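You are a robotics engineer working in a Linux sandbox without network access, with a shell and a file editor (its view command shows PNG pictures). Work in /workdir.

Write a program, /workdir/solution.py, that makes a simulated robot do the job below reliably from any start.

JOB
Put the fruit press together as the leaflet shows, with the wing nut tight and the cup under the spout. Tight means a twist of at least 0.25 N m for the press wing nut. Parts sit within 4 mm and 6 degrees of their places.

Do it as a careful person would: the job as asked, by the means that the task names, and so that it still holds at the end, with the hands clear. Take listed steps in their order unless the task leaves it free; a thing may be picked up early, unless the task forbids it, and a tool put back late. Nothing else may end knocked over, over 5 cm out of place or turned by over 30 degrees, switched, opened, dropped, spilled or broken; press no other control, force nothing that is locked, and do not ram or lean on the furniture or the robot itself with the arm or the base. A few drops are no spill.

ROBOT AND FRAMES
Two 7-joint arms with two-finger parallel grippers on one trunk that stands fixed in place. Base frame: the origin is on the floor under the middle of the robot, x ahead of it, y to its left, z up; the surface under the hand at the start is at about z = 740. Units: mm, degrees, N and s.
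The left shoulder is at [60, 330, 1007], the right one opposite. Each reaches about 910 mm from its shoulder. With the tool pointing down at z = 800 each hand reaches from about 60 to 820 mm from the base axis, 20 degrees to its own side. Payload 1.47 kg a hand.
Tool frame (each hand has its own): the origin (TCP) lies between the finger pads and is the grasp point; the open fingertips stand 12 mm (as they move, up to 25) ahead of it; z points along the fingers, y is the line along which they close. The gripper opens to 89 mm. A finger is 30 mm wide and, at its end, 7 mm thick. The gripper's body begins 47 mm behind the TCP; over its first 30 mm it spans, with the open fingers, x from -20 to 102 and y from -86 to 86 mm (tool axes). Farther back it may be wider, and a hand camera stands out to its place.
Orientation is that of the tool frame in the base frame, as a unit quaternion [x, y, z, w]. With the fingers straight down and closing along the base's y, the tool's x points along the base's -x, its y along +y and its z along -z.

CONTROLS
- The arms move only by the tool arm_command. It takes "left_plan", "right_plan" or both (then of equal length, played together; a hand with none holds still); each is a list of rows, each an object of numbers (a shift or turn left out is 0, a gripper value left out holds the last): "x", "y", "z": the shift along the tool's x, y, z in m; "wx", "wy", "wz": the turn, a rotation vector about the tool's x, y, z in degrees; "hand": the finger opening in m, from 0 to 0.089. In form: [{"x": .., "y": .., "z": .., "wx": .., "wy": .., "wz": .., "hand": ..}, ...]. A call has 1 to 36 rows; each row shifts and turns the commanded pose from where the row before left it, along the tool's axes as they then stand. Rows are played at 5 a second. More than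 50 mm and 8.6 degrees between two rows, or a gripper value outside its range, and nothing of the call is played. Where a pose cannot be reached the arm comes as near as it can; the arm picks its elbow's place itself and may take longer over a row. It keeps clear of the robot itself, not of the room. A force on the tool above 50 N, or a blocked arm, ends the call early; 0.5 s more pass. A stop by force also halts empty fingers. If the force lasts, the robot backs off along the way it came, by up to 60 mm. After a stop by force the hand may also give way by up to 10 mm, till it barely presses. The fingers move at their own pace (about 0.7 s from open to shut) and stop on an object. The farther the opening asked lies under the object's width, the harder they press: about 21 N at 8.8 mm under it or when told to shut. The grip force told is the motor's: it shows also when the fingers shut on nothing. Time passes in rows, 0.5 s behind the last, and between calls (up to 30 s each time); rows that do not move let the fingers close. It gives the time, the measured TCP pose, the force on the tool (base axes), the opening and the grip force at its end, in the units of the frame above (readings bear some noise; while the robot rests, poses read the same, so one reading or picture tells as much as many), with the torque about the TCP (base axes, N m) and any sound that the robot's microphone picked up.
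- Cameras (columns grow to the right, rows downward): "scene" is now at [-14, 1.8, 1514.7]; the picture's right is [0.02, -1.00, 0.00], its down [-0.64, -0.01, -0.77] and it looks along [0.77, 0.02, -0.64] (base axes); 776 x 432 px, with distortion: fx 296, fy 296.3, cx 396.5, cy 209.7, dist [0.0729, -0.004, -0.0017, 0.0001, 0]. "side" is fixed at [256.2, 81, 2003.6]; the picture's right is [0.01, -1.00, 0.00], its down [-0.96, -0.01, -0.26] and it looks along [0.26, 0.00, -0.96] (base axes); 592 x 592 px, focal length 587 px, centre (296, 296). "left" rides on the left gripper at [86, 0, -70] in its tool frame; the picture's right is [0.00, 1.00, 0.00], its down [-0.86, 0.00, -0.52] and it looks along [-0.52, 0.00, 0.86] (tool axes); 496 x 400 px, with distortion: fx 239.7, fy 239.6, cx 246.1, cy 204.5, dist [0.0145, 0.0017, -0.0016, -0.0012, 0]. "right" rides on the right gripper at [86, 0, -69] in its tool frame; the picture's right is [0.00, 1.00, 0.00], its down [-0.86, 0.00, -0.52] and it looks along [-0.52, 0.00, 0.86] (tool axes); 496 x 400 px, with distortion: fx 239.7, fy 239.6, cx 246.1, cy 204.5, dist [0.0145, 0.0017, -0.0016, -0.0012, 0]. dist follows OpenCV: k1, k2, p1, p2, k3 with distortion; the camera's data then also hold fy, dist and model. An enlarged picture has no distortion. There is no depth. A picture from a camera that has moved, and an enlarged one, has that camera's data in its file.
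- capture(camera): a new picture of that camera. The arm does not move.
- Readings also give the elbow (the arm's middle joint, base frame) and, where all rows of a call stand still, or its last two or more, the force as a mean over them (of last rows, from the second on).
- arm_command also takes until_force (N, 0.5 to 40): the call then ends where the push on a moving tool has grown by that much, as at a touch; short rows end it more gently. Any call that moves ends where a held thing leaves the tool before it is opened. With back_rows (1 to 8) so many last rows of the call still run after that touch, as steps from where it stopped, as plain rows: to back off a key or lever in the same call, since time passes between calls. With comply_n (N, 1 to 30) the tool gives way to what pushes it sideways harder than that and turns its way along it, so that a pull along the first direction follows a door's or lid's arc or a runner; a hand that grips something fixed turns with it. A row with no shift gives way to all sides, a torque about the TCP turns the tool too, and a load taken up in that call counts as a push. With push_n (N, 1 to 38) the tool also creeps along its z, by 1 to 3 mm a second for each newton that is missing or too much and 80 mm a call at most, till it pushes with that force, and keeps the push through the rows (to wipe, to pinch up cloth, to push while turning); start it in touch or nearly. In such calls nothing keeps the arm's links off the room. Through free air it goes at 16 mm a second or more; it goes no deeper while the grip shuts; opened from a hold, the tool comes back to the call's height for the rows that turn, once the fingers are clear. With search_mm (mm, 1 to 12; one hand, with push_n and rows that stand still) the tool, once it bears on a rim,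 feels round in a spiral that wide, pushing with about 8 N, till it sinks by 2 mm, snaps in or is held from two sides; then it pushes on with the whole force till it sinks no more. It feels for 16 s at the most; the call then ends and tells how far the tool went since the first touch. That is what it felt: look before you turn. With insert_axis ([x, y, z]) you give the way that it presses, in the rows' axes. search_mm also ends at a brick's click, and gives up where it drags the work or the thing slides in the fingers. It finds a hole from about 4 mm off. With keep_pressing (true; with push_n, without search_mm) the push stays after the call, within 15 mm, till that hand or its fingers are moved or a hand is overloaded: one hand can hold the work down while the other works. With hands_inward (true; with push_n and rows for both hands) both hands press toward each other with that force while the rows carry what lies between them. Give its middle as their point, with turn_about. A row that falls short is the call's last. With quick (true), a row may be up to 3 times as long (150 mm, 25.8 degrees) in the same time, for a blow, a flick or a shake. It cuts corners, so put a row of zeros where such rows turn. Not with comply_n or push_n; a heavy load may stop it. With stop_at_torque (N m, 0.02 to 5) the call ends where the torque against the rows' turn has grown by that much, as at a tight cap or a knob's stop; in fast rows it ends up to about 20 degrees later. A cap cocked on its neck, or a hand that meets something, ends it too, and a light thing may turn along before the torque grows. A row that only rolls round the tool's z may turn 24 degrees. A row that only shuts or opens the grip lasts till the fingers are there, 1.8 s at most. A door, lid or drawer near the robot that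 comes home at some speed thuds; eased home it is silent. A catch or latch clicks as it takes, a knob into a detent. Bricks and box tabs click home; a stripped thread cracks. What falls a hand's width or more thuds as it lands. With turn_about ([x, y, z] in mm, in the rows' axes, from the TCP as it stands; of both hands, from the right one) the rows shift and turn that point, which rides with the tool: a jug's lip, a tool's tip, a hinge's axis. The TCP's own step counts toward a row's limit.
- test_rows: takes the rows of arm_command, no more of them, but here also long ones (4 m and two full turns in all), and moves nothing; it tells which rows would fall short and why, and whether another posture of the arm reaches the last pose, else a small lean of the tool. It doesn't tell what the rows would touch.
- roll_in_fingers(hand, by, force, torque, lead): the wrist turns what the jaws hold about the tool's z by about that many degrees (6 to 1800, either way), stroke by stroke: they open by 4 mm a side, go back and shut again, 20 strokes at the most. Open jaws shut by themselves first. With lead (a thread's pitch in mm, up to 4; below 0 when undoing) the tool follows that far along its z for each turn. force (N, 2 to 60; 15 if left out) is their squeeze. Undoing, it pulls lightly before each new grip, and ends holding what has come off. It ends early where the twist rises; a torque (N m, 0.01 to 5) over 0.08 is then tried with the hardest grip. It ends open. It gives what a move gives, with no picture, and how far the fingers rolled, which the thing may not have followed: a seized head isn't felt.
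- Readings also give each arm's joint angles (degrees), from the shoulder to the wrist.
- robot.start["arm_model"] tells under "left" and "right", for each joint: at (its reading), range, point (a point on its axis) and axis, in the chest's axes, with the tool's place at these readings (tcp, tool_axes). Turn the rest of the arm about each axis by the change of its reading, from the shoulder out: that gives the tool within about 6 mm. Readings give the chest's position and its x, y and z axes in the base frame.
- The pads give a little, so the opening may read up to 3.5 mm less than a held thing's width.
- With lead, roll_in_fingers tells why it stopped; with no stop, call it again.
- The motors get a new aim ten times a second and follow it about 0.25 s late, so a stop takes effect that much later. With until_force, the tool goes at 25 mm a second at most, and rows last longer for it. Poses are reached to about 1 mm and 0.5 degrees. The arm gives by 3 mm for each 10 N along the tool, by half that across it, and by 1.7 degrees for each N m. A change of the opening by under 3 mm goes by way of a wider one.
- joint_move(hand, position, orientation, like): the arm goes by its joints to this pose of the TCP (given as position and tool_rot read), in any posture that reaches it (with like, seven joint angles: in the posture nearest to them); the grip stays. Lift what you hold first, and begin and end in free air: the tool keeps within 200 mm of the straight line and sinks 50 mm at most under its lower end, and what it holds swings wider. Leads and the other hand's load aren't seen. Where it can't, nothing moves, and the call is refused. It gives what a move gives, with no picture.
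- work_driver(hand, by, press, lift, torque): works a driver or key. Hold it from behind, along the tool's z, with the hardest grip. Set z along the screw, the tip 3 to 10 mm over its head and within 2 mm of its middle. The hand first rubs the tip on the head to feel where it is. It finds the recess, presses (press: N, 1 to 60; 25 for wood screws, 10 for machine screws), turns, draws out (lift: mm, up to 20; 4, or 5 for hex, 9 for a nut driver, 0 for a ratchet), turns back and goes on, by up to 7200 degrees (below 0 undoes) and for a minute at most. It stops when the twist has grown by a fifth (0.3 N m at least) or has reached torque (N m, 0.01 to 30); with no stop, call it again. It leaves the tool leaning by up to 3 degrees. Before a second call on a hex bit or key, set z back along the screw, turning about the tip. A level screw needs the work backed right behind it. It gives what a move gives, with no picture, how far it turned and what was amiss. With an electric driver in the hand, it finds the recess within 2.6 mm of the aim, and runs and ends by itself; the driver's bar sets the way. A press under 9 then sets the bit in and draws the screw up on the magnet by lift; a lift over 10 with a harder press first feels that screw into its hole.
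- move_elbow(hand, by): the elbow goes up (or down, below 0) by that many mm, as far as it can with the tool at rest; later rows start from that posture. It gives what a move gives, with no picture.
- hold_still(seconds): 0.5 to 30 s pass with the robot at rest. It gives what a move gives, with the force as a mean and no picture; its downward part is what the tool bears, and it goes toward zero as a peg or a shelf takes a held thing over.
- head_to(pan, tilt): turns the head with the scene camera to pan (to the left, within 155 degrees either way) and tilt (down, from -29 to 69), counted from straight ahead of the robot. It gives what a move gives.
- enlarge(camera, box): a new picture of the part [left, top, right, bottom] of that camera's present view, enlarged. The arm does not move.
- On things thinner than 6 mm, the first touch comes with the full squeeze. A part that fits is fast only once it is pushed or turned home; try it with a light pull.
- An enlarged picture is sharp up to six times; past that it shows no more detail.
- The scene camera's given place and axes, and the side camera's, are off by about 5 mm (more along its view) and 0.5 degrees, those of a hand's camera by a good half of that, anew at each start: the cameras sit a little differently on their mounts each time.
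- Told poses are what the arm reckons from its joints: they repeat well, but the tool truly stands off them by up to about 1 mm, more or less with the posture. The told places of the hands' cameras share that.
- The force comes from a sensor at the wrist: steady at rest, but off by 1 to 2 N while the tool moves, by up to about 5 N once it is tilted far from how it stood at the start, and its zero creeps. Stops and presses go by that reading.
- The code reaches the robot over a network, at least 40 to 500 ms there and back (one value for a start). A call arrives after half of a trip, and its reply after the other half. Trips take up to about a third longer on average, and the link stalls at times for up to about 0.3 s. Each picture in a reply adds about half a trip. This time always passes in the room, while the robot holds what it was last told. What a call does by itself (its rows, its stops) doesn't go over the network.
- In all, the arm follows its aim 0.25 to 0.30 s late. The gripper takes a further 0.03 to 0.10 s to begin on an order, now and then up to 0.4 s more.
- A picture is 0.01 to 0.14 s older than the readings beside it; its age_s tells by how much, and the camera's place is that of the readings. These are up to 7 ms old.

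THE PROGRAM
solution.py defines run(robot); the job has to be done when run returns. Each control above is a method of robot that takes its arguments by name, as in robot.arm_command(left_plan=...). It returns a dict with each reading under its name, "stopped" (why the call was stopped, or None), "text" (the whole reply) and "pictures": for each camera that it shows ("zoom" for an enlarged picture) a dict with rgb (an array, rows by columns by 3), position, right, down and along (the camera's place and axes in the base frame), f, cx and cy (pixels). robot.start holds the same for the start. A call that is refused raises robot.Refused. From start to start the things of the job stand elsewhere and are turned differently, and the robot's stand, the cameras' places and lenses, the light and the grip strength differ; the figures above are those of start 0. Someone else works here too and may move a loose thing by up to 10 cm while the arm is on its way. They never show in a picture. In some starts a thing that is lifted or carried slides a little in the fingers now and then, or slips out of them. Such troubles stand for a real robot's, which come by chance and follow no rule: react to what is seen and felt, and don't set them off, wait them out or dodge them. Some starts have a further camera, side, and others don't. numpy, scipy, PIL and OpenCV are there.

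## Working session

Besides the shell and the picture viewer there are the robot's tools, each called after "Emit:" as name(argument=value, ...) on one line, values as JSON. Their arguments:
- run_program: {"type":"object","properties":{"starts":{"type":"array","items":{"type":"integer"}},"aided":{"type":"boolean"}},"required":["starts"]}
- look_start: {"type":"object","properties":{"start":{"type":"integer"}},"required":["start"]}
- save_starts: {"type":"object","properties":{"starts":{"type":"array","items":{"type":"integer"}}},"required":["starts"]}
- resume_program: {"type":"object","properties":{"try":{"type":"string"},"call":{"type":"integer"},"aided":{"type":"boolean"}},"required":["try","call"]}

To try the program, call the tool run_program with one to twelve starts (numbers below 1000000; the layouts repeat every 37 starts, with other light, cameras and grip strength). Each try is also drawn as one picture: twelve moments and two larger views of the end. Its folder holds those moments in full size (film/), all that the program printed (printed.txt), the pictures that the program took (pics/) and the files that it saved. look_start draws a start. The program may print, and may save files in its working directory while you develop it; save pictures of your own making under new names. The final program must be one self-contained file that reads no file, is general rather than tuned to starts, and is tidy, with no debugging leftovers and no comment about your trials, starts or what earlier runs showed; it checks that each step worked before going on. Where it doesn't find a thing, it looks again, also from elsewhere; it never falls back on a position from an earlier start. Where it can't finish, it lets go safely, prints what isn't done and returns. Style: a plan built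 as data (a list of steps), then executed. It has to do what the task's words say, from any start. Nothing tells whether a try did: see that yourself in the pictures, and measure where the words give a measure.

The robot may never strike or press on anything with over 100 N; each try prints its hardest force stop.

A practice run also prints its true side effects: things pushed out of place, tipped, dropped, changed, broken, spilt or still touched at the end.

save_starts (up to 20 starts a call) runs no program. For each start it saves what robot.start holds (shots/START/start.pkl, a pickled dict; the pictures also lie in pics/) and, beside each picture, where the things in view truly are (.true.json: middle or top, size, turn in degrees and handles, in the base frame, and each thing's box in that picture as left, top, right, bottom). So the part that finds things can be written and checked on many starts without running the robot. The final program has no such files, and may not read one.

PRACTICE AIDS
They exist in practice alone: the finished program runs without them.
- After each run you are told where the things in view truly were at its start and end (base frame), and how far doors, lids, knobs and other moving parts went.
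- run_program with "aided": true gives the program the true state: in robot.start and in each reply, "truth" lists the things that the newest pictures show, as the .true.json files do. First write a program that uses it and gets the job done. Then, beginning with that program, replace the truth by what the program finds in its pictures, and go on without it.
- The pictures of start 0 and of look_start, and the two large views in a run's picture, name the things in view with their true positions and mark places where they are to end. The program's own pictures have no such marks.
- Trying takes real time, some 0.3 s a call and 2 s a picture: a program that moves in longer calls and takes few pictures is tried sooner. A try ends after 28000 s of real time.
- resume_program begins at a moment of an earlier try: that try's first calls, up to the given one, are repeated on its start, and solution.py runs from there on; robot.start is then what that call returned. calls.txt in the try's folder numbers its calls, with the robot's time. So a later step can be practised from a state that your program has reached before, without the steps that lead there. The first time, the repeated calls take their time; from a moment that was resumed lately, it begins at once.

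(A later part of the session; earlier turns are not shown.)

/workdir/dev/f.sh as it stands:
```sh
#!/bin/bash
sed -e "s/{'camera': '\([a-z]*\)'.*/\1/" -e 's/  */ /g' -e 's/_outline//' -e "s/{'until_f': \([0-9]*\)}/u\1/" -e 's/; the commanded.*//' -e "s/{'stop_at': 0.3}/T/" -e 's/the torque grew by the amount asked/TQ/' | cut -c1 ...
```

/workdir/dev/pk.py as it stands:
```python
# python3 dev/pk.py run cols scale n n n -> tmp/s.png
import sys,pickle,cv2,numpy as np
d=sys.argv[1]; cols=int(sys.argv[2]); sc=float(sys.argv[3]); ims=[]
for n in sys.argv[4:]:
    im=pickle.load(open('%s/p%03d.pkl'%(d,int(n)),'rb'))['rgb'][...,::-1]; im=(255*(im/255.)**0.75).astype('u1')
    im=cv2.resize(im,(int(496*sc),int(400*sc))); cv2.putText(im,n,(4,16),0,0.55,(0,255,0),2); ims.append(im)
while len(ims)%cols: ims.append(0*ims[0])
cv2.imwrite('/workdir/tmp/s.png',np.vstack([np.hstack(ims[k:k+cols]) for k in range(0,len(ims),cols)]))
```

```bash
cd /workdir && grep -A9 "STRAY #124" runs/037_start48/log.txt | dev/f.sh 190 | tail -7; grep -A12 "STRAY #146" runs/037_start48/log.txt | dev/f.sh 230 | tail -10;  grep -A12 "STRAY #251" runs/037_start76/log.txt | dev/f.sh 190 | tail -10; python3 dev/pk.py runs/037_start48 3 0.6 120 122 124
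```

```text
 #125 t321 l n11 p[248.3, 59.4, 831.9] e[ 79.2 -49.4 9.6] F[-0.7, -0.1, -0.6] M[0.08, -0.07, -0.08] w62.8 [[37, 28, 33, 114, -26, 94, 168]]
 #126 t325 l n13 u4 p[248.3, 59.1, 770.6] e[ 78.6 -49.5 9.7] F[-0.6, -0.5, -0.5] M[0.1, -0.05, -0.07] w62.8 [[40, 36, 30, 114, -29, 87, 171]]
 #127 t326 l n1 p[248.2, 59.0, 770.6] e[ 78.6 -49.5 9.7] F[-0.8, 0.1, -0.6] M[0.06, -0.08, -0.09] w0.0 [[40, 36, 30, 114, -29, 87, 171]]
 #128 t327 l n1 p[248.2, 59.0, 770.6] e[ 78.6 -49.5 9.7] F[-0.5, 0.1, -0.4] M[0.04, -0.04, -0.05] w63.2 [[40, 36, 30, 114, -29, 87, 171]]
 #129 t329 l n3 p[248.2, 59.2, 831.3] e[ 78.6 -49.4 9.8] F[-0.8, 0.1, -0.6] M[0.05, -0.07, -0.09] w63.2 [[39, 27, 31, 115, -25, 93, 167]]
TROUBLE the fingers missed the cup
 #130 t337 l n36 p[259.3, 93.3, 997.8] e[-125.3 -7.9 1.3] F[-0.2, 0.1, 0.0] M[-0.02, -0.02, 0.0] w88.8 
 #147 t385 l n30 p[250.9, 114.7, 835.7] e[-75.1 27.8 12.6] F[-0.3, 0.0, -0.6] M[0.03, -0.05, -0.02] w70.0 
 #148 t388 l n13 u4 p[251.2, 114.0, 775.0] e[-75.1 27.8 12.6] F[-0.2, -0.1, -0.1] M[0.01, -0.02, -0.01] w70.0 
 #149 t390 l n1 p[251.1, 113.9, 775.2] e[-75.1 27.8 12.6] F[-0.3, -0.1, 0.1] M[0.02, -0.02, -0.01] w53.6 
 #150 t391 l n3 p[251.4, 114.4, 820.1] e[-75.1 27.8 12.6] F[-0.3, 0.1, -1.0] M[-0.03, -0.04, -0.03] w53.6 
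 #151 t399 l n31 p[239.9, -19.0, 866.8] e[-170.3 -62. 0.3] F[-0.8, -0.3, -1.8] M[0.0, 0.07, -0.02] w53.2 row 31: the arm was blocked
TROUBLE the left hand did not arrive: stopped in row 31 (left hand): the arm was blocked
RESULT strays 0 loose 0
STATE 151
== round cup
TROUBLE list index out of range
 #252 t766 l n5 p[324.9, 470.4, 1129.9] e[142.7 -0. -0.1] F[-0.7, -0.5, -0.6] M[0.11, -0.1, 0.01] w88.9 
 #253 joint_move {'hand': 'left', 'position': [187.0, 602.0, 1200.0]}
 #254 joint_move {'hand': 'right', 'position': [186.0, 175.0, 1130.0]}
 #255 t777 r n18 p[241.3, 398.2, 836.1] e[ 97. -24.5 15.6] F[-0.7, 0.0, -0.1] M[0.03, -0.06, -0.05] w70.0 
 #256 t780 r n13 u4 p[241.7, 399.0, 774.0] e[ 96.9 -24.5 15.5] F[-1.0, -0.6, -0.2] M[0.11, -0.11, -0.09] w70.0 
 #257 t782 r n1 p[241.4, 398.7, 774.0] e[ 97.3 -24.4 15.6] F[-0.6, 0.0, 0.1] M[-0.01, -0.06, -0.04] w53.5 
 #258 t784 r n3 p[241.8, 397.9, 818.8] e[ 97.4 -24.4 15.5] F[-0.4, -0.2, -1.1] M[0.06, -0.01, -0.03] w53.5 
 #259 t790 r n22 p[252.0, 3.4, 819.8] e[175.1 -25.8 11. ] F[-0.8, -0.2, -0.7] M[0.06, -0.11, -0.01] w53.5 
 #260 t793 r n10 u3 p[252.1, 4.5, 774.6] e[175.1 -25.8 11.1] F[-0.7, -0.5, 0.0] M[0.02, -0.06, 0.0] w53.5 row 10: TOUCH 
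 #261 t794 r n1 p[252.1, 4.5, 774.6] e[175.1 -25.8 11.1] F[-0.4, -0.2, -0.3] M[0.04, -0.03, -0.01] w69.6 Traceback (most recent call last):
  File "/workdir/dev/pk.py", line 5, in <module>
    im=pickle.load(open('%s/p%03d.pkl'%(d,int(n)),'rb'))['rgb'][...,::-1]; im=(255*(im/255.)**0.75).astype('u1')
                   ~~~~^^^^^^^^^^^^^^^^^^^^^^^^^^^^^^^^
FileNotFoundError: [Errno 2] No such file or directory: 'runs/037_start48/p120.pkl'
```

View /workdir/tmp/s.png

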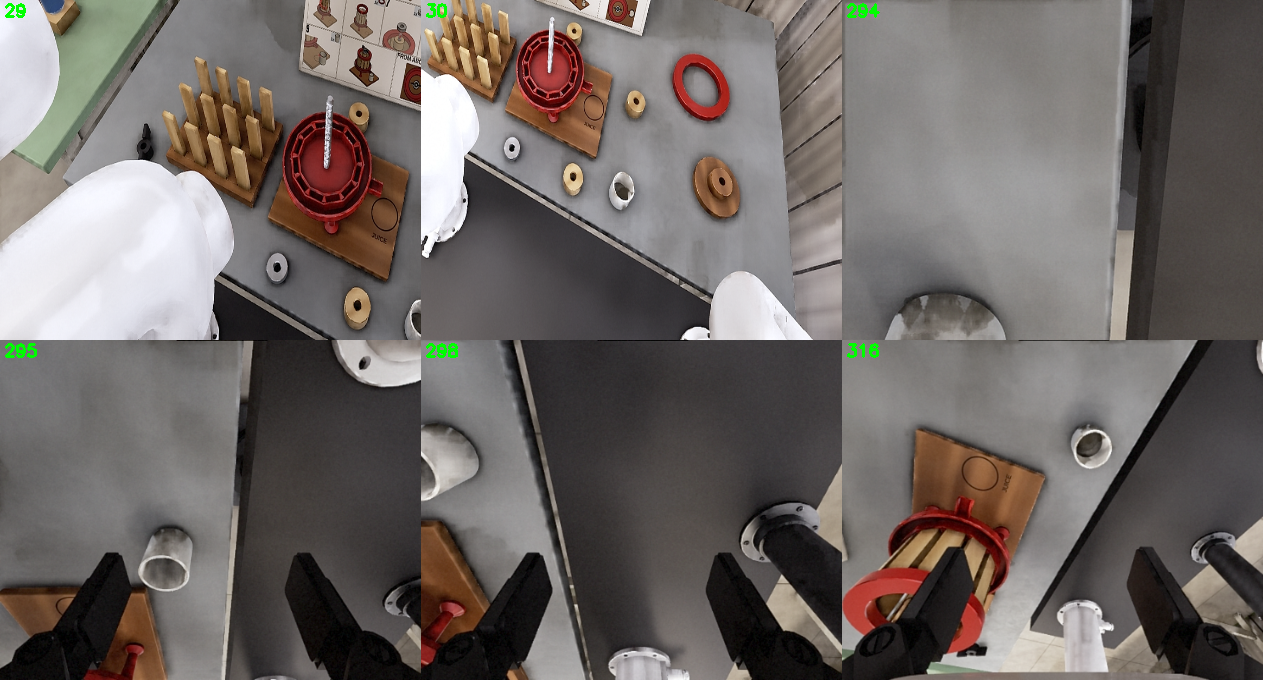

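```bash
cd /workdir; wc -l src/*.py; ls runs | tail -10
```

```text
   108 src/a_head.py
    92 src/b_room.py
   272 src/c_view.py
   158 src/c_z_shapes.py
   202 src/c_zz_strays.py
   339 src/d_arm.py
   379 src/e_bench.py
   519 src/f_job.py
   301 src/g_steps.py
  2370 total
035_start77
035_start86
036_start39
036_start45
036_start48
036_start78
036_start79
036_start9
037_start48
037_start76
```

```bash
cd /workdir; cat src/a_head.py src/b_room.py; cat src/g_steps.py
```

```text
"""Puts the fruit press together in the order of its leaflet.

Lengths are in mm and angles in degrees, in the robot's base frame. A pose is an array
[x, y, z, yaw, lean, roll]: yaw is the heading of the tool's x (the camera's side), lean tips the
hand's body toward that side, and roll turns it about its x. With both zero the tool points down.
"""
import contextlib
import itertools
import math
from collections.abc import Callable, Sequence
from dataclasses import astuple, dataclass, field, replace

import cv2
import numpy as np
from scipy.ndimage import gaussian_filter1d
from scipy.optimize import least_squares
from scipy.spatial.transform import Rotation

TABLE = 740.0
BOARD_TOP = 756.0
TRAY_FLOOR = 816.0
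POCKET_TOP = 834.0
POCKET_RADIUS = 70.0
SPINDLE_TOP = 975.0
HOOP_FOOT = 919.0
NUT_START = 969.5
NUT_SEAT = 958.0
PITCH = 2.0
CUP_DISTANCE = 145.0
UP = np.array([0.0, 0.0, 1.0])


class Trouble(Exception):
    """An action did not have the result that it should have."""


# ---------------------------------------------------------------------------- geometry

def wrap(angle, period=360.0):
    return (angle + period / 2) % period - period / 2


def heading(angle):
    angle = np.radians(angle)
    return np.stack([np.cos(angle), np.sin(angle), np.zeros_like(angle)], -1)


def bearing(vector):
    return np.degrees(np.arctan2(vector[..., 1], vector[..., 0]))


def length(vector):
    return np.linalg.norm(vector, axis=-1)


def unit(vector):
    return vector / np.maximum(length(vector), 1e-9)[..., None]


def dot(a, b):
    return (a * b).sum(-1)


def angle_between(a, b):
    return np.degrees(np.arccos(np.clip(dot(unit(a), unit(b)), -1, 1)))


def square_to(vector, axis):
    return unit(vector - dot(vector, axis)[..., None] * axis)


def at(place, z):
    return np.array([place[0], place[1], z], float)


def pose_of(position, yaw=0.0, lean=0.0):
    return np.array([*position, yaw, lean, 0.0], float)


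def moved(pose, shift):
    return pose + np.r_[shift, 0.0, 0.0, 0.0]


def axes_of(pose):
    """The tool's axes, as columns, for one pose or for many."""
    return Rotation.from_euler("ZYX", pose[..., 3:] + [0, 0, 180], degrees=True).as_matrix()


def tipped(pose, tilt, pivot):
    """The pose turned about the pivot by a rotation vector of the base frame."""
    if not np.any(tilt):
        return pose
    turn = Rotation.from_rotvec(tilt, degrees=True)
    angles = (turn * Rotation.from_matrix(axes_of(pose))).as_euler("ZYX", degrees=True) - [0, 0, 180]
    return np.r_[pivot + turn.apply(pose[:3] - pivot), pose[3:] + wrap(angles - pose[3:])]


def sweep(first, last, step):
    """Evenly spaced values up to the last, the first left out."""
    return np.linspace(first, last, 1 + max(1, math.ceil(abs(last - first) / step)))[1:]


def between(start, end, step, turn):
    """Poses along a straight move, its start left out."""
    change = end - start
    count = max(1, math.ceil(max(length(change[:3]) / step, np.abs(change[3:]).sum() / turn)))
    return start + np.arange(1, count + 1)[:, None] / count * change


# ---------------------------------------------------------------------------- shapes and room

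def loft(*sections, spacing=18.0):
    """Points on a solid with rectangular sections (z, x from, x to, y from, y to)."""
    points = []
    for first, last in itertools.pairwise(np.array(sections, float)):
        layers = math.ceil(abs(last[0] - first[0]) / spacing) + 1
        for z, x0, x1, y0, y1 in np.linspace(first, last, layers):
            xs = np.linspace(x0, x1, math.ceil(abs(x1 - x0) / spacing) + 1)
            ys = np.linspace(y0, y1, math.ceil(abs(y1 - y0) / spacing) + 1)
            points += [(x, y, z) for x in xs for y in ys if x in (x0, x1) or y in (y0, y1)]
    return np.array(points)


HAND_BODY = np.vstack([
    loft((-48, -19, 27, -50, 50), (-100, -30, 33, -50, 50), (-192, -37, 37, -46, 46), spacing=26),
    loft((-83, -56, -32, -16, 16), (-122, -56, -32, -16, 16)),
    loft((-68, 88, 98, -14, 14), (-84, 76, 110, -14, 14), (-100, 84, 102, -14, 14)),
    [(x, 0, -48) for x in (-8, 4, 16)] + [(50, 0, -112), (66, 0, -101)],
])


def fingertip(opening):
    """How far the fingertips stand ahead of the TCP."""
    return math.sqrt(55 ** 2 - (opening / 2 - 8.6) ** 2) - 29.7


def hand_points(opening):
    gap, tip = opening / 2, fingertip(opening)
    finger = np.vstack([
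        loft((tip, -16, 16, gap, gap + 7), (tip - 10, -16, 16, gap, gap + 14),
             (tip - 46, -16, 16, gap, gap + 18)),
        loft((tip - 46, -7, 7, gap + 18, gap + 20), (-36 - gap * 0.76, -7, 7, 50, 53 + gap * 0.74)),
    ])
    return np.vstack([HAND_BODY, finger, finger * [1, -1, 1]])


@dataclass
class Prism:
    """An upright obstacle: a rectangle of these half sides, grown by a radius."""
    place: np.ndarray
    top: float
    radius: float = 0.0
    half: tuple = (0.0, 0.0)
    yaw: float = 0.0
    bottom: float = 0.0

    def distance(self, points):
        x, y = points[..., 0] - self.place[0], points[..., 1] - self.place[1]
        cos, sin, _ = heading(self.yaw)
        along, across = np.abs(x * cos + y * sin) - self.half[0], np.abs(y * cos - x * sin) - self.half[1]
        outside = np.hypot(np.maximum(along, 0), np.maximum(across, 0))
        beside = outside + np.minimum(np.maximum(along, across), 0) - self.radius
        above = np.maximum(points[..., 2] - self.top, self.bottom - points[..., 2])
        return np.where(above > 0, np.hypot(np.maximum(beside, 0), above), np.maximum(beside, above))


@dataclass
class Leaflet:
    """The leaflet, which leans back from its foot line; yaw is the way that it leans."""
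    place: np.ndarray
    yaw: float
    half_width: float = 230.0
    top: float = 1005.0

    def distance(self, points):
        offset = points - at(self.place, TABLE)
        ahead = offset @ (0.5 * UP - 0.866 * heading(self.yaw))
        beside = np.abs(offset @ heading(self.yaw + 90)) - self.half_width
        return np.maximum(np.maximum(ahead, beside), points[..., 2] - self.top)


@dataclass
class Room:
    """What the arms have to keep clear of, by name."""
    things: dict = field(default_factory=dict)
    wall: float = -math.inf

    def clearance(self, points, radii, ignore=()):
        """The least gap for each set of balls (points: poses by balls by 3)."""
        gap = points[..., 1] - self.wall
        if "table" not in ignore:
            gap = np.minimum(gap, points[..., 2] - TABLE)
        gap = gap - radii
        low = (points[..., 2] - radii).min(0, initial=math.inf)
        for name, solids in self.things.items():
            for solid in solids if name not in ignore else ():
                near = low < solid.top + 40
                gap[:, near] = np.minimum(gap[:, near], solid.distance(points[:, near]) - radii[near])
        return np.minimum(gap.min(-1), 40.0)



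# ---------------------------------------------------------------------------- the steps

class Job:
    """The steps of the job. Each may be called again after trouble, and then does what is left."""
    FIRST_TURN = 130.0
    FREE_RUN = 2100.0
    TIGHT = 0.55

    def __init__(self, robot):
        self.bench = Bench(robot)
        self.room, self.hands = self.bench.room, Hands(self.bench)
        self.stack_top = TRAY_FLOOR
        self.empty_pockets = list(range(12))
        self.wings = self.mark = None
        self.nut_turned = 0.0

    def press_for(self, arm):
        """The press as this arm has measured it."""
        return self.bench.press if arm.press is None else arm.press

    def recover(self, attempt):
        """Empties the hands and retrieves strays. After repeated trouble, it looks round anew."""
        self.hands.empty()
        if self.bench.rack is None or not (self.bench.strays() or attempt > 1):
            return
        if self.stack_top == TRAY_FLOOR and not self.bench.strays():
            self.bench.find_press()
        self.bench.measure_press()
        if self.stack_top > TRAY_FLOOR:
            self.bench.follow_press()
        for part in [part for part in self.bench.strays() if self.bench.find_stray(part, self.seats_by(part))]:
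            self.retrieve(part)
        if attempt > 1 or self.bench.missing():
            self.bench.survey()

    def seats_by(self, part):
        """The seats that a lost part was so near to that it may have fallen into them."""
        seats = {"slat": [self.pocket(self.bench.press, index) for index in self.empty_pockets],
                 "hoop": [placing_of(self.bench.press, HOOP_FOOT)], "cup": [] if self.mark is None else [self.mark]}
        return [seat for seat in seats.get(part.kind, ()) if length((seat - part.placing)[:2]) < 30]

    def retrieve(self, part):
        """Seats a stray that has fallen into its own place, and makes any other usable."""
        press, (foot, tilt) = self.bench.press, upright(part.placing)
        foot[2] = next((z for z in (TABLE, BOARD_TOP) if abs(foot[2] - z) < 3), foot[2])
        pockets = [index for index in self.empty_pockets if length((foot - self.pocket(press, index))[:3]) < 5]
        if part.kind == "slat" and pockets and length(tilt) < 6:
            self.hands.reseat(part, self.pocket(press, pockets[0]))
            self.note_slat(pockets[0])
        elif part.kind in ("plate", "spacer", "washer") and length(foot[:3] - at(press, self.stack_top)) < 7:
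            self.hands.reseat(part, placing_of(press, self.stack_top))
            self.note_threaded(part.kind)
        elif part.kind != "slat" and length(tilt) < max(3.5, math.degrees(3 / SHAPES[part.kind].radius)) \
                and self.hands.within_reach(part, foot):
            top = part.placing[:3] + SHAPES[part.kind].height * turn_of(part.placing) @ UP
            self.bench.forget(part)
            self.bench.put(Part(part.kind), np.r_[top[:2], foot[2:]])
        else:
            for _ in range(3):
                if not (self.hands.rescue(part) and (part := self.bench.parts[-1]).stray and self.bench.find_stray(part)):
                    break

    def look_around(self):
        if self.bench.rack is None:
            self.bench.find_press()
        self.bench.measure_press()
        self.bench.survey()
        if self.bench.missing():
            raise Trouble(f"not in sight: {', '.join(self.bench.missing())}")

    def thread(self, kind, left):
        """Puts a plate, spacer or washer over the spindle, so that so many of its kind are left."""
        def target(press):
            return Target(at(press, self.stack_top), [(SPINDLE_TOP + 14 - self.stack_top) * UP],
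                          ignore=("tray", "stack"))

        if self.bench.wanted[kind] > left:
            arm = self.hands.fetch(kind, target(self.bench.press))
            self.hands.insert(self.hands.bring(target(self.press_for(arm))), 8, 20)
            self.note_threaded(kind)
            self.hands.release(20, SPINDLE_TOP + 30 - self.stack_top)

    def note_threaded(self, kind):
        self.stack_top += SHAPES[kind].height
        self.bench.wanted[kind] -= 1
        self.room.things["stack"] = [Prism(self.bench.press, self.stack_top, 26)]

    # ---- the slats

    @staticmethod
    def pocket(press, index):
        """The placing of a slat in this pocket, counted anticlockwise from the spout."""
        out = press[3] + 30 * index
        return placing_of(press[:3] + POCKET_RADIUS * heading(out), TRAY_FLOOR, out + 90)

    def pocket_target(self, press, index, slant, gate=(0, 0, 0)):
        """The way into a pocket, from a gate: outward, along and up from just over its mouth."""
        placing, above = self.pocket(press, index), (POCKET_TOP + 14 - TRAY_FLOOR) * UP
        along = heading(placing[3])
        shift = gate[0] * heading(placing[3] - 90) + gate[1] * along + gate[2] * UP
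        return Target(placing[:3], [above, above + shift], placing[3] + np.array([0, 180]),
                      ("spindle", "stack", "basket"), -slant * along)

    def slant_for(self, index):
        """How far a slat has to lean inward for a hand to reach this pocket."""
        for slant in (0.0, 2.0, 4.0):
            target = self.pocket_target(self.bench.press, index, slant)
            holds = itertools.product(self.bench.arms, grips_for("slat"))
            if any(target.rate(arm, grip)[0] > 2 for arm, grip in holds):
                return slant
        return 6.0

    def next_pocket(self):
        """Of the present half of the ring, the first pocket that the fewest slats can reach."""
        def choice(index):
            target = self.pocket_target(self.bench.press, index, self.slant_for(index))
            return len({hold.part for hold in self.hands.holds(self.bench.loose("slat"), target)})

        return min((index for index in self.empty_pockets if index // 6 == self.empty_pockets[0] // 6), key=choice)

    def stand_slat(self, left):
        """Stands a slat in a pocket, so that so many pockets are left empty."""
        if len(self.empty_pockets) <= left:
            return
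        if not self.bench.loose("slat"):
            raise Trouble("no slat is at hand")
        if len(self.empty_pockets) == 12:
            self.bench.locate_rack(self.bench.by_distance(self.bench.rack)[0])
        index = self.next_pocket()
        slant = self.slant_for(index)
        stands = [self.pocket(self.bench.press, other) for other in self.empty_pockets if other != index]
        arm = self.hands.fetch("slat", self.pocket_target(self.bench.press, index, slant), stands)
        press, grip = self.press_for(arm), self.hands.hold.grip
        for gate in ((0, 0, 100), (10, 34, 0), (10, -34, 0), (38, 0, 0), (0, 0, 0)):
            target = self.pocket_target(press, index, slant, gate)
            merit, yaw = target.rate(arm, grip)
            if merit > 0 and arm.clearance(grip.pose(target.foot + target.shifts[-1], yaw, target.tilt)[None])[0] > 9:
                break
        seat = self.hands.bring(target)
        if arm.feel(moved(seat, target.shifts[0]), 4):
            arm.move(moved(seat, target.shifts[-1]))
            raise Trouble("the slat meets something on its way to the pocket")
        self.hands.insert(seat, 6, 14)
        self.hands.release(9, 28)
        if self.bench.measure_slat(arm, self.pocket(press, index)) is None:
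            self.bench.lose(Part("slat", self.pocket(press, index)))
            raise Trouble("the slat does not stand in its pocket")
        self.note_slat(index)

    def note_slat(self, index):
        self.empty_pockets.remove(index)
        self.room.things["basket"].append(SHAPES["slat"].solid(self.pocket(self.bench.press, index)))

    def fit_hoop(self):
        def target(press):
            return Target(at(press, HOOP_FOOT), [(SPINDLE_TOP + 16 - HOOP_FOOT) * UP],
                          ignore=("spindle", "stack", "basket"), most_lean=5)

        arm = self.hands.fetch("hoop", target(self.bench.press))
        self.hands.insert(self.hands.bring(target(self.press_for(arm))), 10, 9)
        self.hands.release(9, 60)
        seat = placing_of(self.bench.press, HOOP_FOOT)
        placing, share = self.bench.inspect("hoop", seat)
        if share < 0.4 or placing[2] > HOOP_FOOT + 3.5 or length(upright(placing)[1]) > 3:
            self.bench.lose(Part("hoop", placing))
            raise Trouble("the hoop does not sit on the slats")
        self.bench.wanted["hoop"] = 0
        self.room.things["basket"] = [SHAPES["hoop"].solid(seat)]

    # ---- the wing nut

    def start_nut(self):
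        """Sets the nut on the spindle and turns it till it holds against a pull."""
        def target(press):
            return Target(at(press, NUT_START), [18 * UP], ignore=("spindle", "stack"), turn=-self.FIRST_TURN)

        if not self.bench.wanted["nut"]:
            return
        arm = self.hands.fetch("nut", target(self.bench.press))
        press, grip = self.press_for(arm), self.hands.hold.grip
        seat = self.hands.bring(target(press))
        for searched in (False, True):
            arm.feel(moved(seat, -4 * UP), 4, step=2.5)
            if searched:
                arm.search(6, 6)
            self.hands.check_hold()
            foot = at(press[:2] + (arm.aim - seat)[:2], arm.pose[2] - grip.offset[2] - 1.5)
            poses = [grip.pose(foot - turn * PITCH / 360 * UP, seat[3] - turn)
                     for turn in np.linspace(0, self.FIRST_TURN, 18)]
            jammed = arm.play(poses, stop_at_torque=0.3)
            if not jammed and arm.feel(moved(arm.aim, 7 * UP), 5, step=2):
                self.wings, self.nut_turned = arm.aim[3], self.FIRST_TURN
                self.bench.wanted["nut"] = 0
                self.room.things["nut"] = [Prism(press, NUT_START + SHAPES["nut"].height, SHAPES["nut"].radius)]
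                return self.hands.release(14, Fork.LIFT)
            arm.play([moved(pose, 3 * UP) for pose in poses[::-1] if pose[3] >= arm.aim[3]] + [moved(seat, 8 * UP)])
        arm.move(moved(seat, 18 * UP))
        raise Trouble("the nut does not take on the thread")

    def tighten_nut(self):
        """Drives the nut down, half a turn a stroke, and turns it tight."""
        arm = self.bench.use(self.bench.by_distance(self.bench.press)[0])
        fork, tight = Fork(arm, self.press_for(arm)), False
        for _ in range(20):
            if not fork.straddle(self.wings):
                self.wings += 90
                continue
            wings = arm.aim[3] + fork.PLAY / 2
            tight = fork.drive(self.FREE_RUN - self.nut_turned, self.TIGHT)
            self.wings = arm.aim[3] + fork.PLAY
            self.nut_turned += wings - self.wings
            fork.back_off()
            if tight:
                break
        fork.leave()
        if not tight:
            raise Trouble("the nut does not get tight")
        if self.nut_turned < (NUT_START - NUT_SEAT - 3) / PITCH * 360:
            raise Trouble("the nut jams before it is down")

    # ---- the cup

    def set_cup(self):
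        """Sets the cup on the board before the spout and slides it under."""
        out = heading(self.bench.press[3])

        def target(foot):
            return Target(at(foot, BOARD_TOP), [24 * out, 24 * out + 30 * UP], ignore=("board",))

        hold = self.hands.choose("cup", target(self.bench.press[:3] + CUP_DISTANCE * out))
        arm = hold.arm
        if self.mark is not None and length((hold.part.placing - self.mark)[:2]) < 20:
            hold.part.stray = True
            self.hands.take(hold, 1.2)
        else:
            self.mark = self.bench.locate_mark(arm)
            self.hands.take(hold)
            self.hands.lower(moved(self.hands.bring(target(self.mark)), 24 * out), 2, step=2.5)
            arm.move(np.r_[arm.aim[:2], arm.pose[2] + 1.2, arm.aim[3:]])
        seat = np.r_[hold.grip.pose(self.mark, arm.aim[3])[:2], arm.aim[2:]]
        if arm.feel(seat, 4):
            self.hands.check_hold()
            arm.move(moved(seat, 24 * out), moved(seat, 24 * out + 30 * UP))
            raise Trouble("the cup does not go under the spout")
        arm.feel(moved(seat, -4 * UP), 2, step=1.5)
        self.hands.release(24, 40)
        if self.bench.offset(arm, "cup", self.mark, (-6, 0, 6), 0.4) > 2.5:
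            self.bench.lose(Part("cup", self.mark))
            raise Trouble("the cup is not on its ring")
        self.room.things["cup"] = [SHAPES["cup"].solid(self.mark)]

    def clear_hands(self):
        self.hands.empty()
        for arm in self.bench.arms:
            arm.park()


# ---------------------------------------------------------------------------- the plan

@dataclass
class Step:
    name: str
    action: Callable
    arguments: tuple = ()


PLAN = [
    Step("find the press and its parts", Job.look_around),
    Step("put the pressing plate on the spindle", Job.thread, ("plate", 0)),
    *(Step(f"put spacer {number} on the spindle", Job.thread, ("spacer", 3 - number)) for number in (1, 2, 3)),
    *(Step(f"stand slat {number} in its pocket", Job.stand_slat, (12 - number,)) for number in range(1, 13)),
    Step("fit the hoop over the slats", Job.fit_hoop),
    Step("put the washer on the spindle", Job.thread, ("washer", 0)),
    Step("start the wing nut", Job.start_nut),
    Step("tighten the wing nut", Job.tighten_nut),
    Step("slide the cup under the spout", Job.set_cup),
]
LAST_STEP = Step("take the hands away", Job.clear_hands)
ATTEMPTS = 10


def carry_out(job, step):
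    for attempt in range(ATTEMPTS):
        try:
            if attempt:
                job.recover(attempt)
            step.action(job, *step.arguments)
            return True
        except Exception as trouble:  # after any failure the hands still have to let go safely
            print(f"{step.name}: {trouble}")
    return False


def run(robot):
    job = Job(robot)
    left = list(itertools.dropwhile(lambda step: carry_out(job, step), PLAN))
    if not carry_out(job, LAST_STEP):
        left.append(LAST_STEP)
    print("Not done: " + "; ".join(step.name for step in left) if left else "The press is put together.")
```

```bash
cd /workdir; sed -n 1,270p src/f_job.py
```

```text
# ---------------------------------------------------------------------------- handling

NO_TILT = (0.0, 0.0, 0.0)
WIDE, NARROW = 24.0, 9.0


@dataclass
class Grip:
    """A hold on a part. The offset leads from the part's foot to the TCP: along the tool's
    heading, across it and up. The fingertips' lowest corner stands `low` over the foot. The skew
    leads from the part's heading to the tool's. The fingers come with `spare` more than the width
    and, if nothing stops them, go `plunge` deeper."""
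    offset: np.ndarray
    lean: float
    width: float
    low: float
    skew: float = 0.0
    spare: float = WIDE
    plunge: float = 0.0
    risk: float = 0.0

    @property
    def opening(self):
        return min(self.width + self.spare, 89)

    def pose(self, foot, yaw, tilt=NO_TILT):
        along, across, up = self.offset
        position = foot[:3] + along * heading(yaw) + across * heading(yaw + 90) + up * UP
        return tipped(pose_of(position, yaw, self.lean), tilt, foot[:3])

    def measured(self, pose, foot):
        """The hold as it has come out, with the tool at this pose on the upright part."""
        _, closing, pointing = axes_of(pose).T
        ahead, offset = np.cross(UP, closing), pose[:3] - foot[:3]
        return replace(self, offset=np.array([offset @ ahead, self.offset[1], offset[2]]),
                       lean=math.degrees(math.atan2(-pointing @ ahead, -pointing[2])))


# For each part: the width where it is gripped, the fingertips' height, the grip's places across.
HOLDS = {"plate": (50, 17, [0]), "spacer": (52, 4, [0]), "washer": (45, 2.5, [0]), "nut": (32.6, 3, [0]),
         "hoop": (27, 1.5, [70, -70]), "cup": (54, 27, [0]), "slat": (10, 99, [0])}
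LEANS = (0, -12, -25, -38, 20, 32, 40)
PECKS = [(-2.5, 0), (2.5, 0), (0, -2), (0, 2), (-5, 0), (5, 0), (-2.5, 2), (2.5, -2), (-2.5, -2), (2.5, 2)]


def grips_for(kind, spare=WIDE, leans=LEANS):
    width, low, sides = HOLDS[kind]
    tip, grips = fingertip(width), []
    for lean, across in itertools.product(leans, sides):
        cos, sin, _ = heading(lean)
        along = tip * sin - np.clip(0.6 * lean, -12, 12) * max(cos, abs(sin))
        if kind == "slat":
            spread = 16 * abs(sin) / cos - min(32 * cos, 16 * cos / max(abs(sin), 0.01))
            along = tip * sin - np.sign(lean) * (16 * cos + spread / 2)
        grips.append(Grip(np.array([along, across, low + tip * cos + 16 * abs(sin)]), lean, width, low, spare=spare))
    return grips


def side_grips(kind, leans):
    """Holds on a lying part. A slat is taken by its faces or edges, with a corner of the fingertips."""
    if kind != "slat":
        return grips_for(kind, 16, [*leans, *np.negative(leans)])
    grips, heights = [], (111, 104, 82, 60)
    for (width, skew), lean, sign, height in itertools.product(((10, 0), (29, 90)), leans, (1, -1), heights):
        tip, (cos, sin, _) = fingertip(width), heading(lean)
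        offset = np.array([sign * (tip * sin + 16 * cos + 1), 0, height + tip * cos - 16 * sin])
        grips.append(Grip(offset, sign * lean, width, height - 32 * sin, skew, 11, 4.5, 12 * (height > 110)))
    return grips


def touches(points):
    """Poses in which the shut fingers have their lowest corner on one of the points."""
    poses = []
    for lean in (0, 20, -20, 38, -38, 50):
        tip, (cos, sin, _) = fingertip(0), heading(lean)
        grip = Grip(np.array([tip * sin - 16 * np.sign(lean) * cos, 0, tip * cos + 16 * abs(sin)]), lean, 0, 0)
        poses += [grip.pose(point, yaw) for point in points for yaw in range(0, 360, 20)]
    return poses


@dataclass
class Target:
    """Where a part's foot is to go, through which shifts it gets there, with which yaws of the
    tool, what the hand may come near, how the part is tilted, how far it is turned there, and
    how far the hand may lean."""
    foot: np.ndarray
    shifts: list
    yaws: Sequence = range(0, 360, 10)
    ignore: tuple = ()
    tilt: Sequence = NO_TILT
    turn: float = 0.0
    most_lean: float = math.inf

    def rate(self, arm, grip):
        """The merit and the yaw of the most comfortable way there; below 0 there is none."""
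        if abs(grip.lean) > self.most_lean:
            return -math.inf, 0.0
        stops = [(shift, 0.0) for shift in [0.0, *self.shifts]]
        stops += [(0.0, share * self.turn) for share in (0.5, 1) if self.turn]
        yaws = np.add(self.yaws, grip.skew)
        poses = np.array([grip.pose(self.foot, yaw, self.tilt) for yaw in yaws])
        yaws += (arm.unwound(poses) - poses)[:, 3]
        ways = np.array([[grip.pose(self.foot[:3] + shift, yaw + turn, self.tilt) for shift, turn in stops]
                         for yaw in yaws])
        merit = arm.merit(ways, grip.opening, self.ignore)
        twist = np.abs(wrap(yaws + self.turn / 2 - bearing(self.foot[:3] - arm.shoulder)))
        best = np.argmax(np.where(merit > 0, merit + 10 - twist / 18, merit))
        return merit[best], yaws[best]


def place_of(part):
    """A part's own place, as a target for the hand."""
    foot, tilt = upright(part.placing)
    way_out = turn_of(part.placing) @ UP if length(tilt) < 35 else UP
    yaws = foot[3] + np.array([0, 180]) if part.kind in ("slat", "nut") else range(0, 360, 10)
    if part.kind == "slat":
        return Target(foot, [26 * way_out], yaws, (part,) if part.stray else (part, "spindle", "basket"), tilt)
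    return Target(foot, [45 * way_out], yaws, (part, *part.amid), tilt)


def lies(part):
    """Whether the part lies on its side, and is of a kind that can be laid down so."""
    return part.kind in ("slat", "spacer", "washer", "cup") and length(upright(part.placing)[1]) > 30


@dataclass
class Hold:
    arm: Arm
    part: Part
    grip: Grip
    worth: float = 0.0
    awry: bool = False

    @property
    def kept(self):
        return -4.5 < self.arm.width - self.grip.width < 2.5


class Hands:
    """Takes parts up, carries them and sets them down."""

    def __init__(self, bench):
        self.bench = bench
        self.hold = None
        self.blocked, self.tried, self.failed = [], [], []

    def holds(self, parts, target, spare=WIDE):
        """All holds that serve both the place of one of the parts and the target."""
        if len(parts) == 1:
            target = replace(target, ignore=(*target.ignore, *parts))
        for arm, grip in itertools.product(self.bench.arms, grips_for(parts[0].kind, spare)):
            there = target.rate(arm, grip)[0]
            for part in parts if there > 0 else ():
                merit = min(there, place_of(part).rate(arm, grip)[0])
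                if merit > 0:
                    cost = 0.7 * abs(grip.lean) + length(part.placing[:2] - arm.shoulder[:2]) / 25 + 6 * arm.parked
                    yield Hold(arm, part, grip, merit - cost - 60 * (self.failed.count(arm) // 2))

    def best_hold(self, parts, target):
        holds = list(self.holds(parts, target)) or self.holds(parts, target, NARROW)
        return max(holds, key=lambda hold: hold.worth, default=None)

    def within_reach(self, part, placing):
        """Whether a hand could take the part if it stood at this placing."""
        there = replace(part, placing=placing, amid=(part,))
        return not self.bench.under_tray(there) and self.best_hold([there], place_of(there)) is not None

    def choose(self, kind, target, stands=()):
        """A hold on a part of this kind that can bring it to the target.

        If there is none, the part is first moved to a place from which there is one.
        """
        parts = self.bench.loose(kind)
        if not parts:
            raise Trouble(f"no {kind} is at hand")
        return self.best_hold(parts, target) or self.relay(parts, target, stands)

    def fetch(self, kind, target, stands=()):
        hold = self.choose(kind, target, stands)
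        self.take(hold)
        return hold.arm

    def stopovers(self, kind, near, stands=()):
        """Parts as they would stand at the places where one can be left, the nearest first."""
        groups = [[Part(kind, placing) for placing in self.bench.free_places(SHAPES[kind])]]
        if kind == "slat":
            groups = [[Part(kind, self.bench.in_rack(slot), slot) for slot in SLOTS],
                      [Part(kind, placing) for placing in stands], *groups]
        taken = self.blocked + [part.placing for part in self.bench.loose("slat")]
        return [part for group in groups for part in sorted(group, key=lambda p: length(p.placing[:2] - near[:2]))
                if all(length((part.placing - other)[:2]) > 20 for other in taken)][:40]

    def relay(self, parts, target, stands):
        kind = parts[0].kind
        for stopover in self.stopovers(kind, (parts[0].placing[:2] + target.foot[:2]) / 2 - (100, 0), stands):
            first = self.best_hold(parts, place_of(stopover))
            second = first and self.best_hold([stopover], target)
            if second:
                self.take(first)
                self.set_down(stopover)
                return second
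        raise Trouble(f"no hand can bring the {kind} to the press")

    def berth(self, hold, stopovers, least_merit=10.0):
        """The first of the stopovers that this hold can bring its part to, if there is any."""
        return next((each for each in stopovers if place_of(each).rate(hold.arm, hold.grip)[0] > least_merit), None)

    def put_back(self):
        """Leaves the held part at a safe place near to where it came from, or else just there."""
        hold, part = self.hold, self.hold.part
        stopovers = [each for each in self.stopovers(part.kind, part.placing) if not (each.slot and hold.awry)]
        beds = self.beds(part) if lies(part) else ()
        self.set_down(self.berth(hold, itertools.chain(stopovers, beds), 2) or part)

    def stray_holds(self, part, grips, best_lean):
        """The holds that can take a stray up by either end; the best first, but those tried before last."""
        holds = []
        for placing, arm, grip in itertools.product(BODIES[part.kind].attitudes(part.placing), self.bench.arms, grips):
            end = replace(part, placing=levelled(placing) if grip.plunge else placing)
            closing = turn_of(end.placing) @ heading(grip.skew + 90)
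            merit = place_of(end).rate(arm, grip)[0]
            if merit > 0 and not (grip.plunge and abs(closing[2]) > 0.1):
                cost = abs(abs(grip.lean) - best_lean) / 4 + length(placing[:2] - arm.shoulder[:2]) / 40
                cost += grip.risk + 30 * self.tried.count((arm, grip.lean, grip.low))
                holds.append(Hold(arm, end, grip, min(merit, 14) - cost))
        return sorted(holds, key=lambda hold: -hold.worth)

    def beds(self, part):
        """The part as it would lie in the open, where a hand can stand it up; the nearest first."""
        shape = SHAPES[part.kind]
        places = [place for place in self.bench.free_places(replace(shape, radius=75))
                  if all(length((place - other)[:2]) > 70 for other in self.blocked)]
        on_edge = part.kind == "slat" and abs(turn_of(part.placing)[2, 0]) > 0.7
        rise, *angles = (shape.half[0], 89.99, 0) if on_edge else (shape.half[1] or shape.radius, 0, 90)
        for place in sorted(places, key=lambda place: length((place - part.placing)[:2]))[:20]:
            for yaw in range(90, 270 if BODIES[part.kind].reversible else 450, 30):
                middle = np.r_[place[:2], TABLE + rise, yaw, angles]
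                bed = Part(part.kind, moved(middle, -shape.height / 2 * turn_of(middle) @ UP), stray=True)
                if self.way_up(bed, side_grips(part.kind, (40, 52)), 40, least_worth=-4):
                    yield from (replace(bed, placing=end) for end in BODIES[part.kind].attitudes(bed.placing))

    def way_up(self, part, grips, best_lean, least_worth=-math.inf):
        """A hold on a stray and the stopover at which that can stand it up, if there are any."""
        for hold in self.stray_holds(part, grips, best_lean):
            stopover = hold.worth > least_worth and self.berth(hold, self.stopovers(part.kind, part.placing))
            if stopover:
                return hold, stopover
        return None

    def way_out(self, part):
        """A hold from above on a lying part and the bed that it can bring it to, if there are any."""
        for hold in self.stray_holds(part, side_grips(part.kind, (40, 52, 64, 77, 90)), 90)[:6]:
            bed = self.berth(hold, self.beds(hold.part))
            if bed:
                return hold, bed
        return None

    def way_for(self, part):
        """A hold on a stray and the stopover or bed that it can bring it to, if there are any."""
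        if self.bench.under_tray(part):
            return None
        way = self.way_up(part, grips_for(part.kind) + grips_for(part.kind, NARROW), 0)
        if not way and lies(part):
            return self.way_up(part, side_grips(part.kind, (28, 40, 52, 62)), 40) or self.way_out(part)
        return way

    def drags(self, part):
        """Arms with the ways of their shut fingers that draw a part aside; the shortest first."""
```

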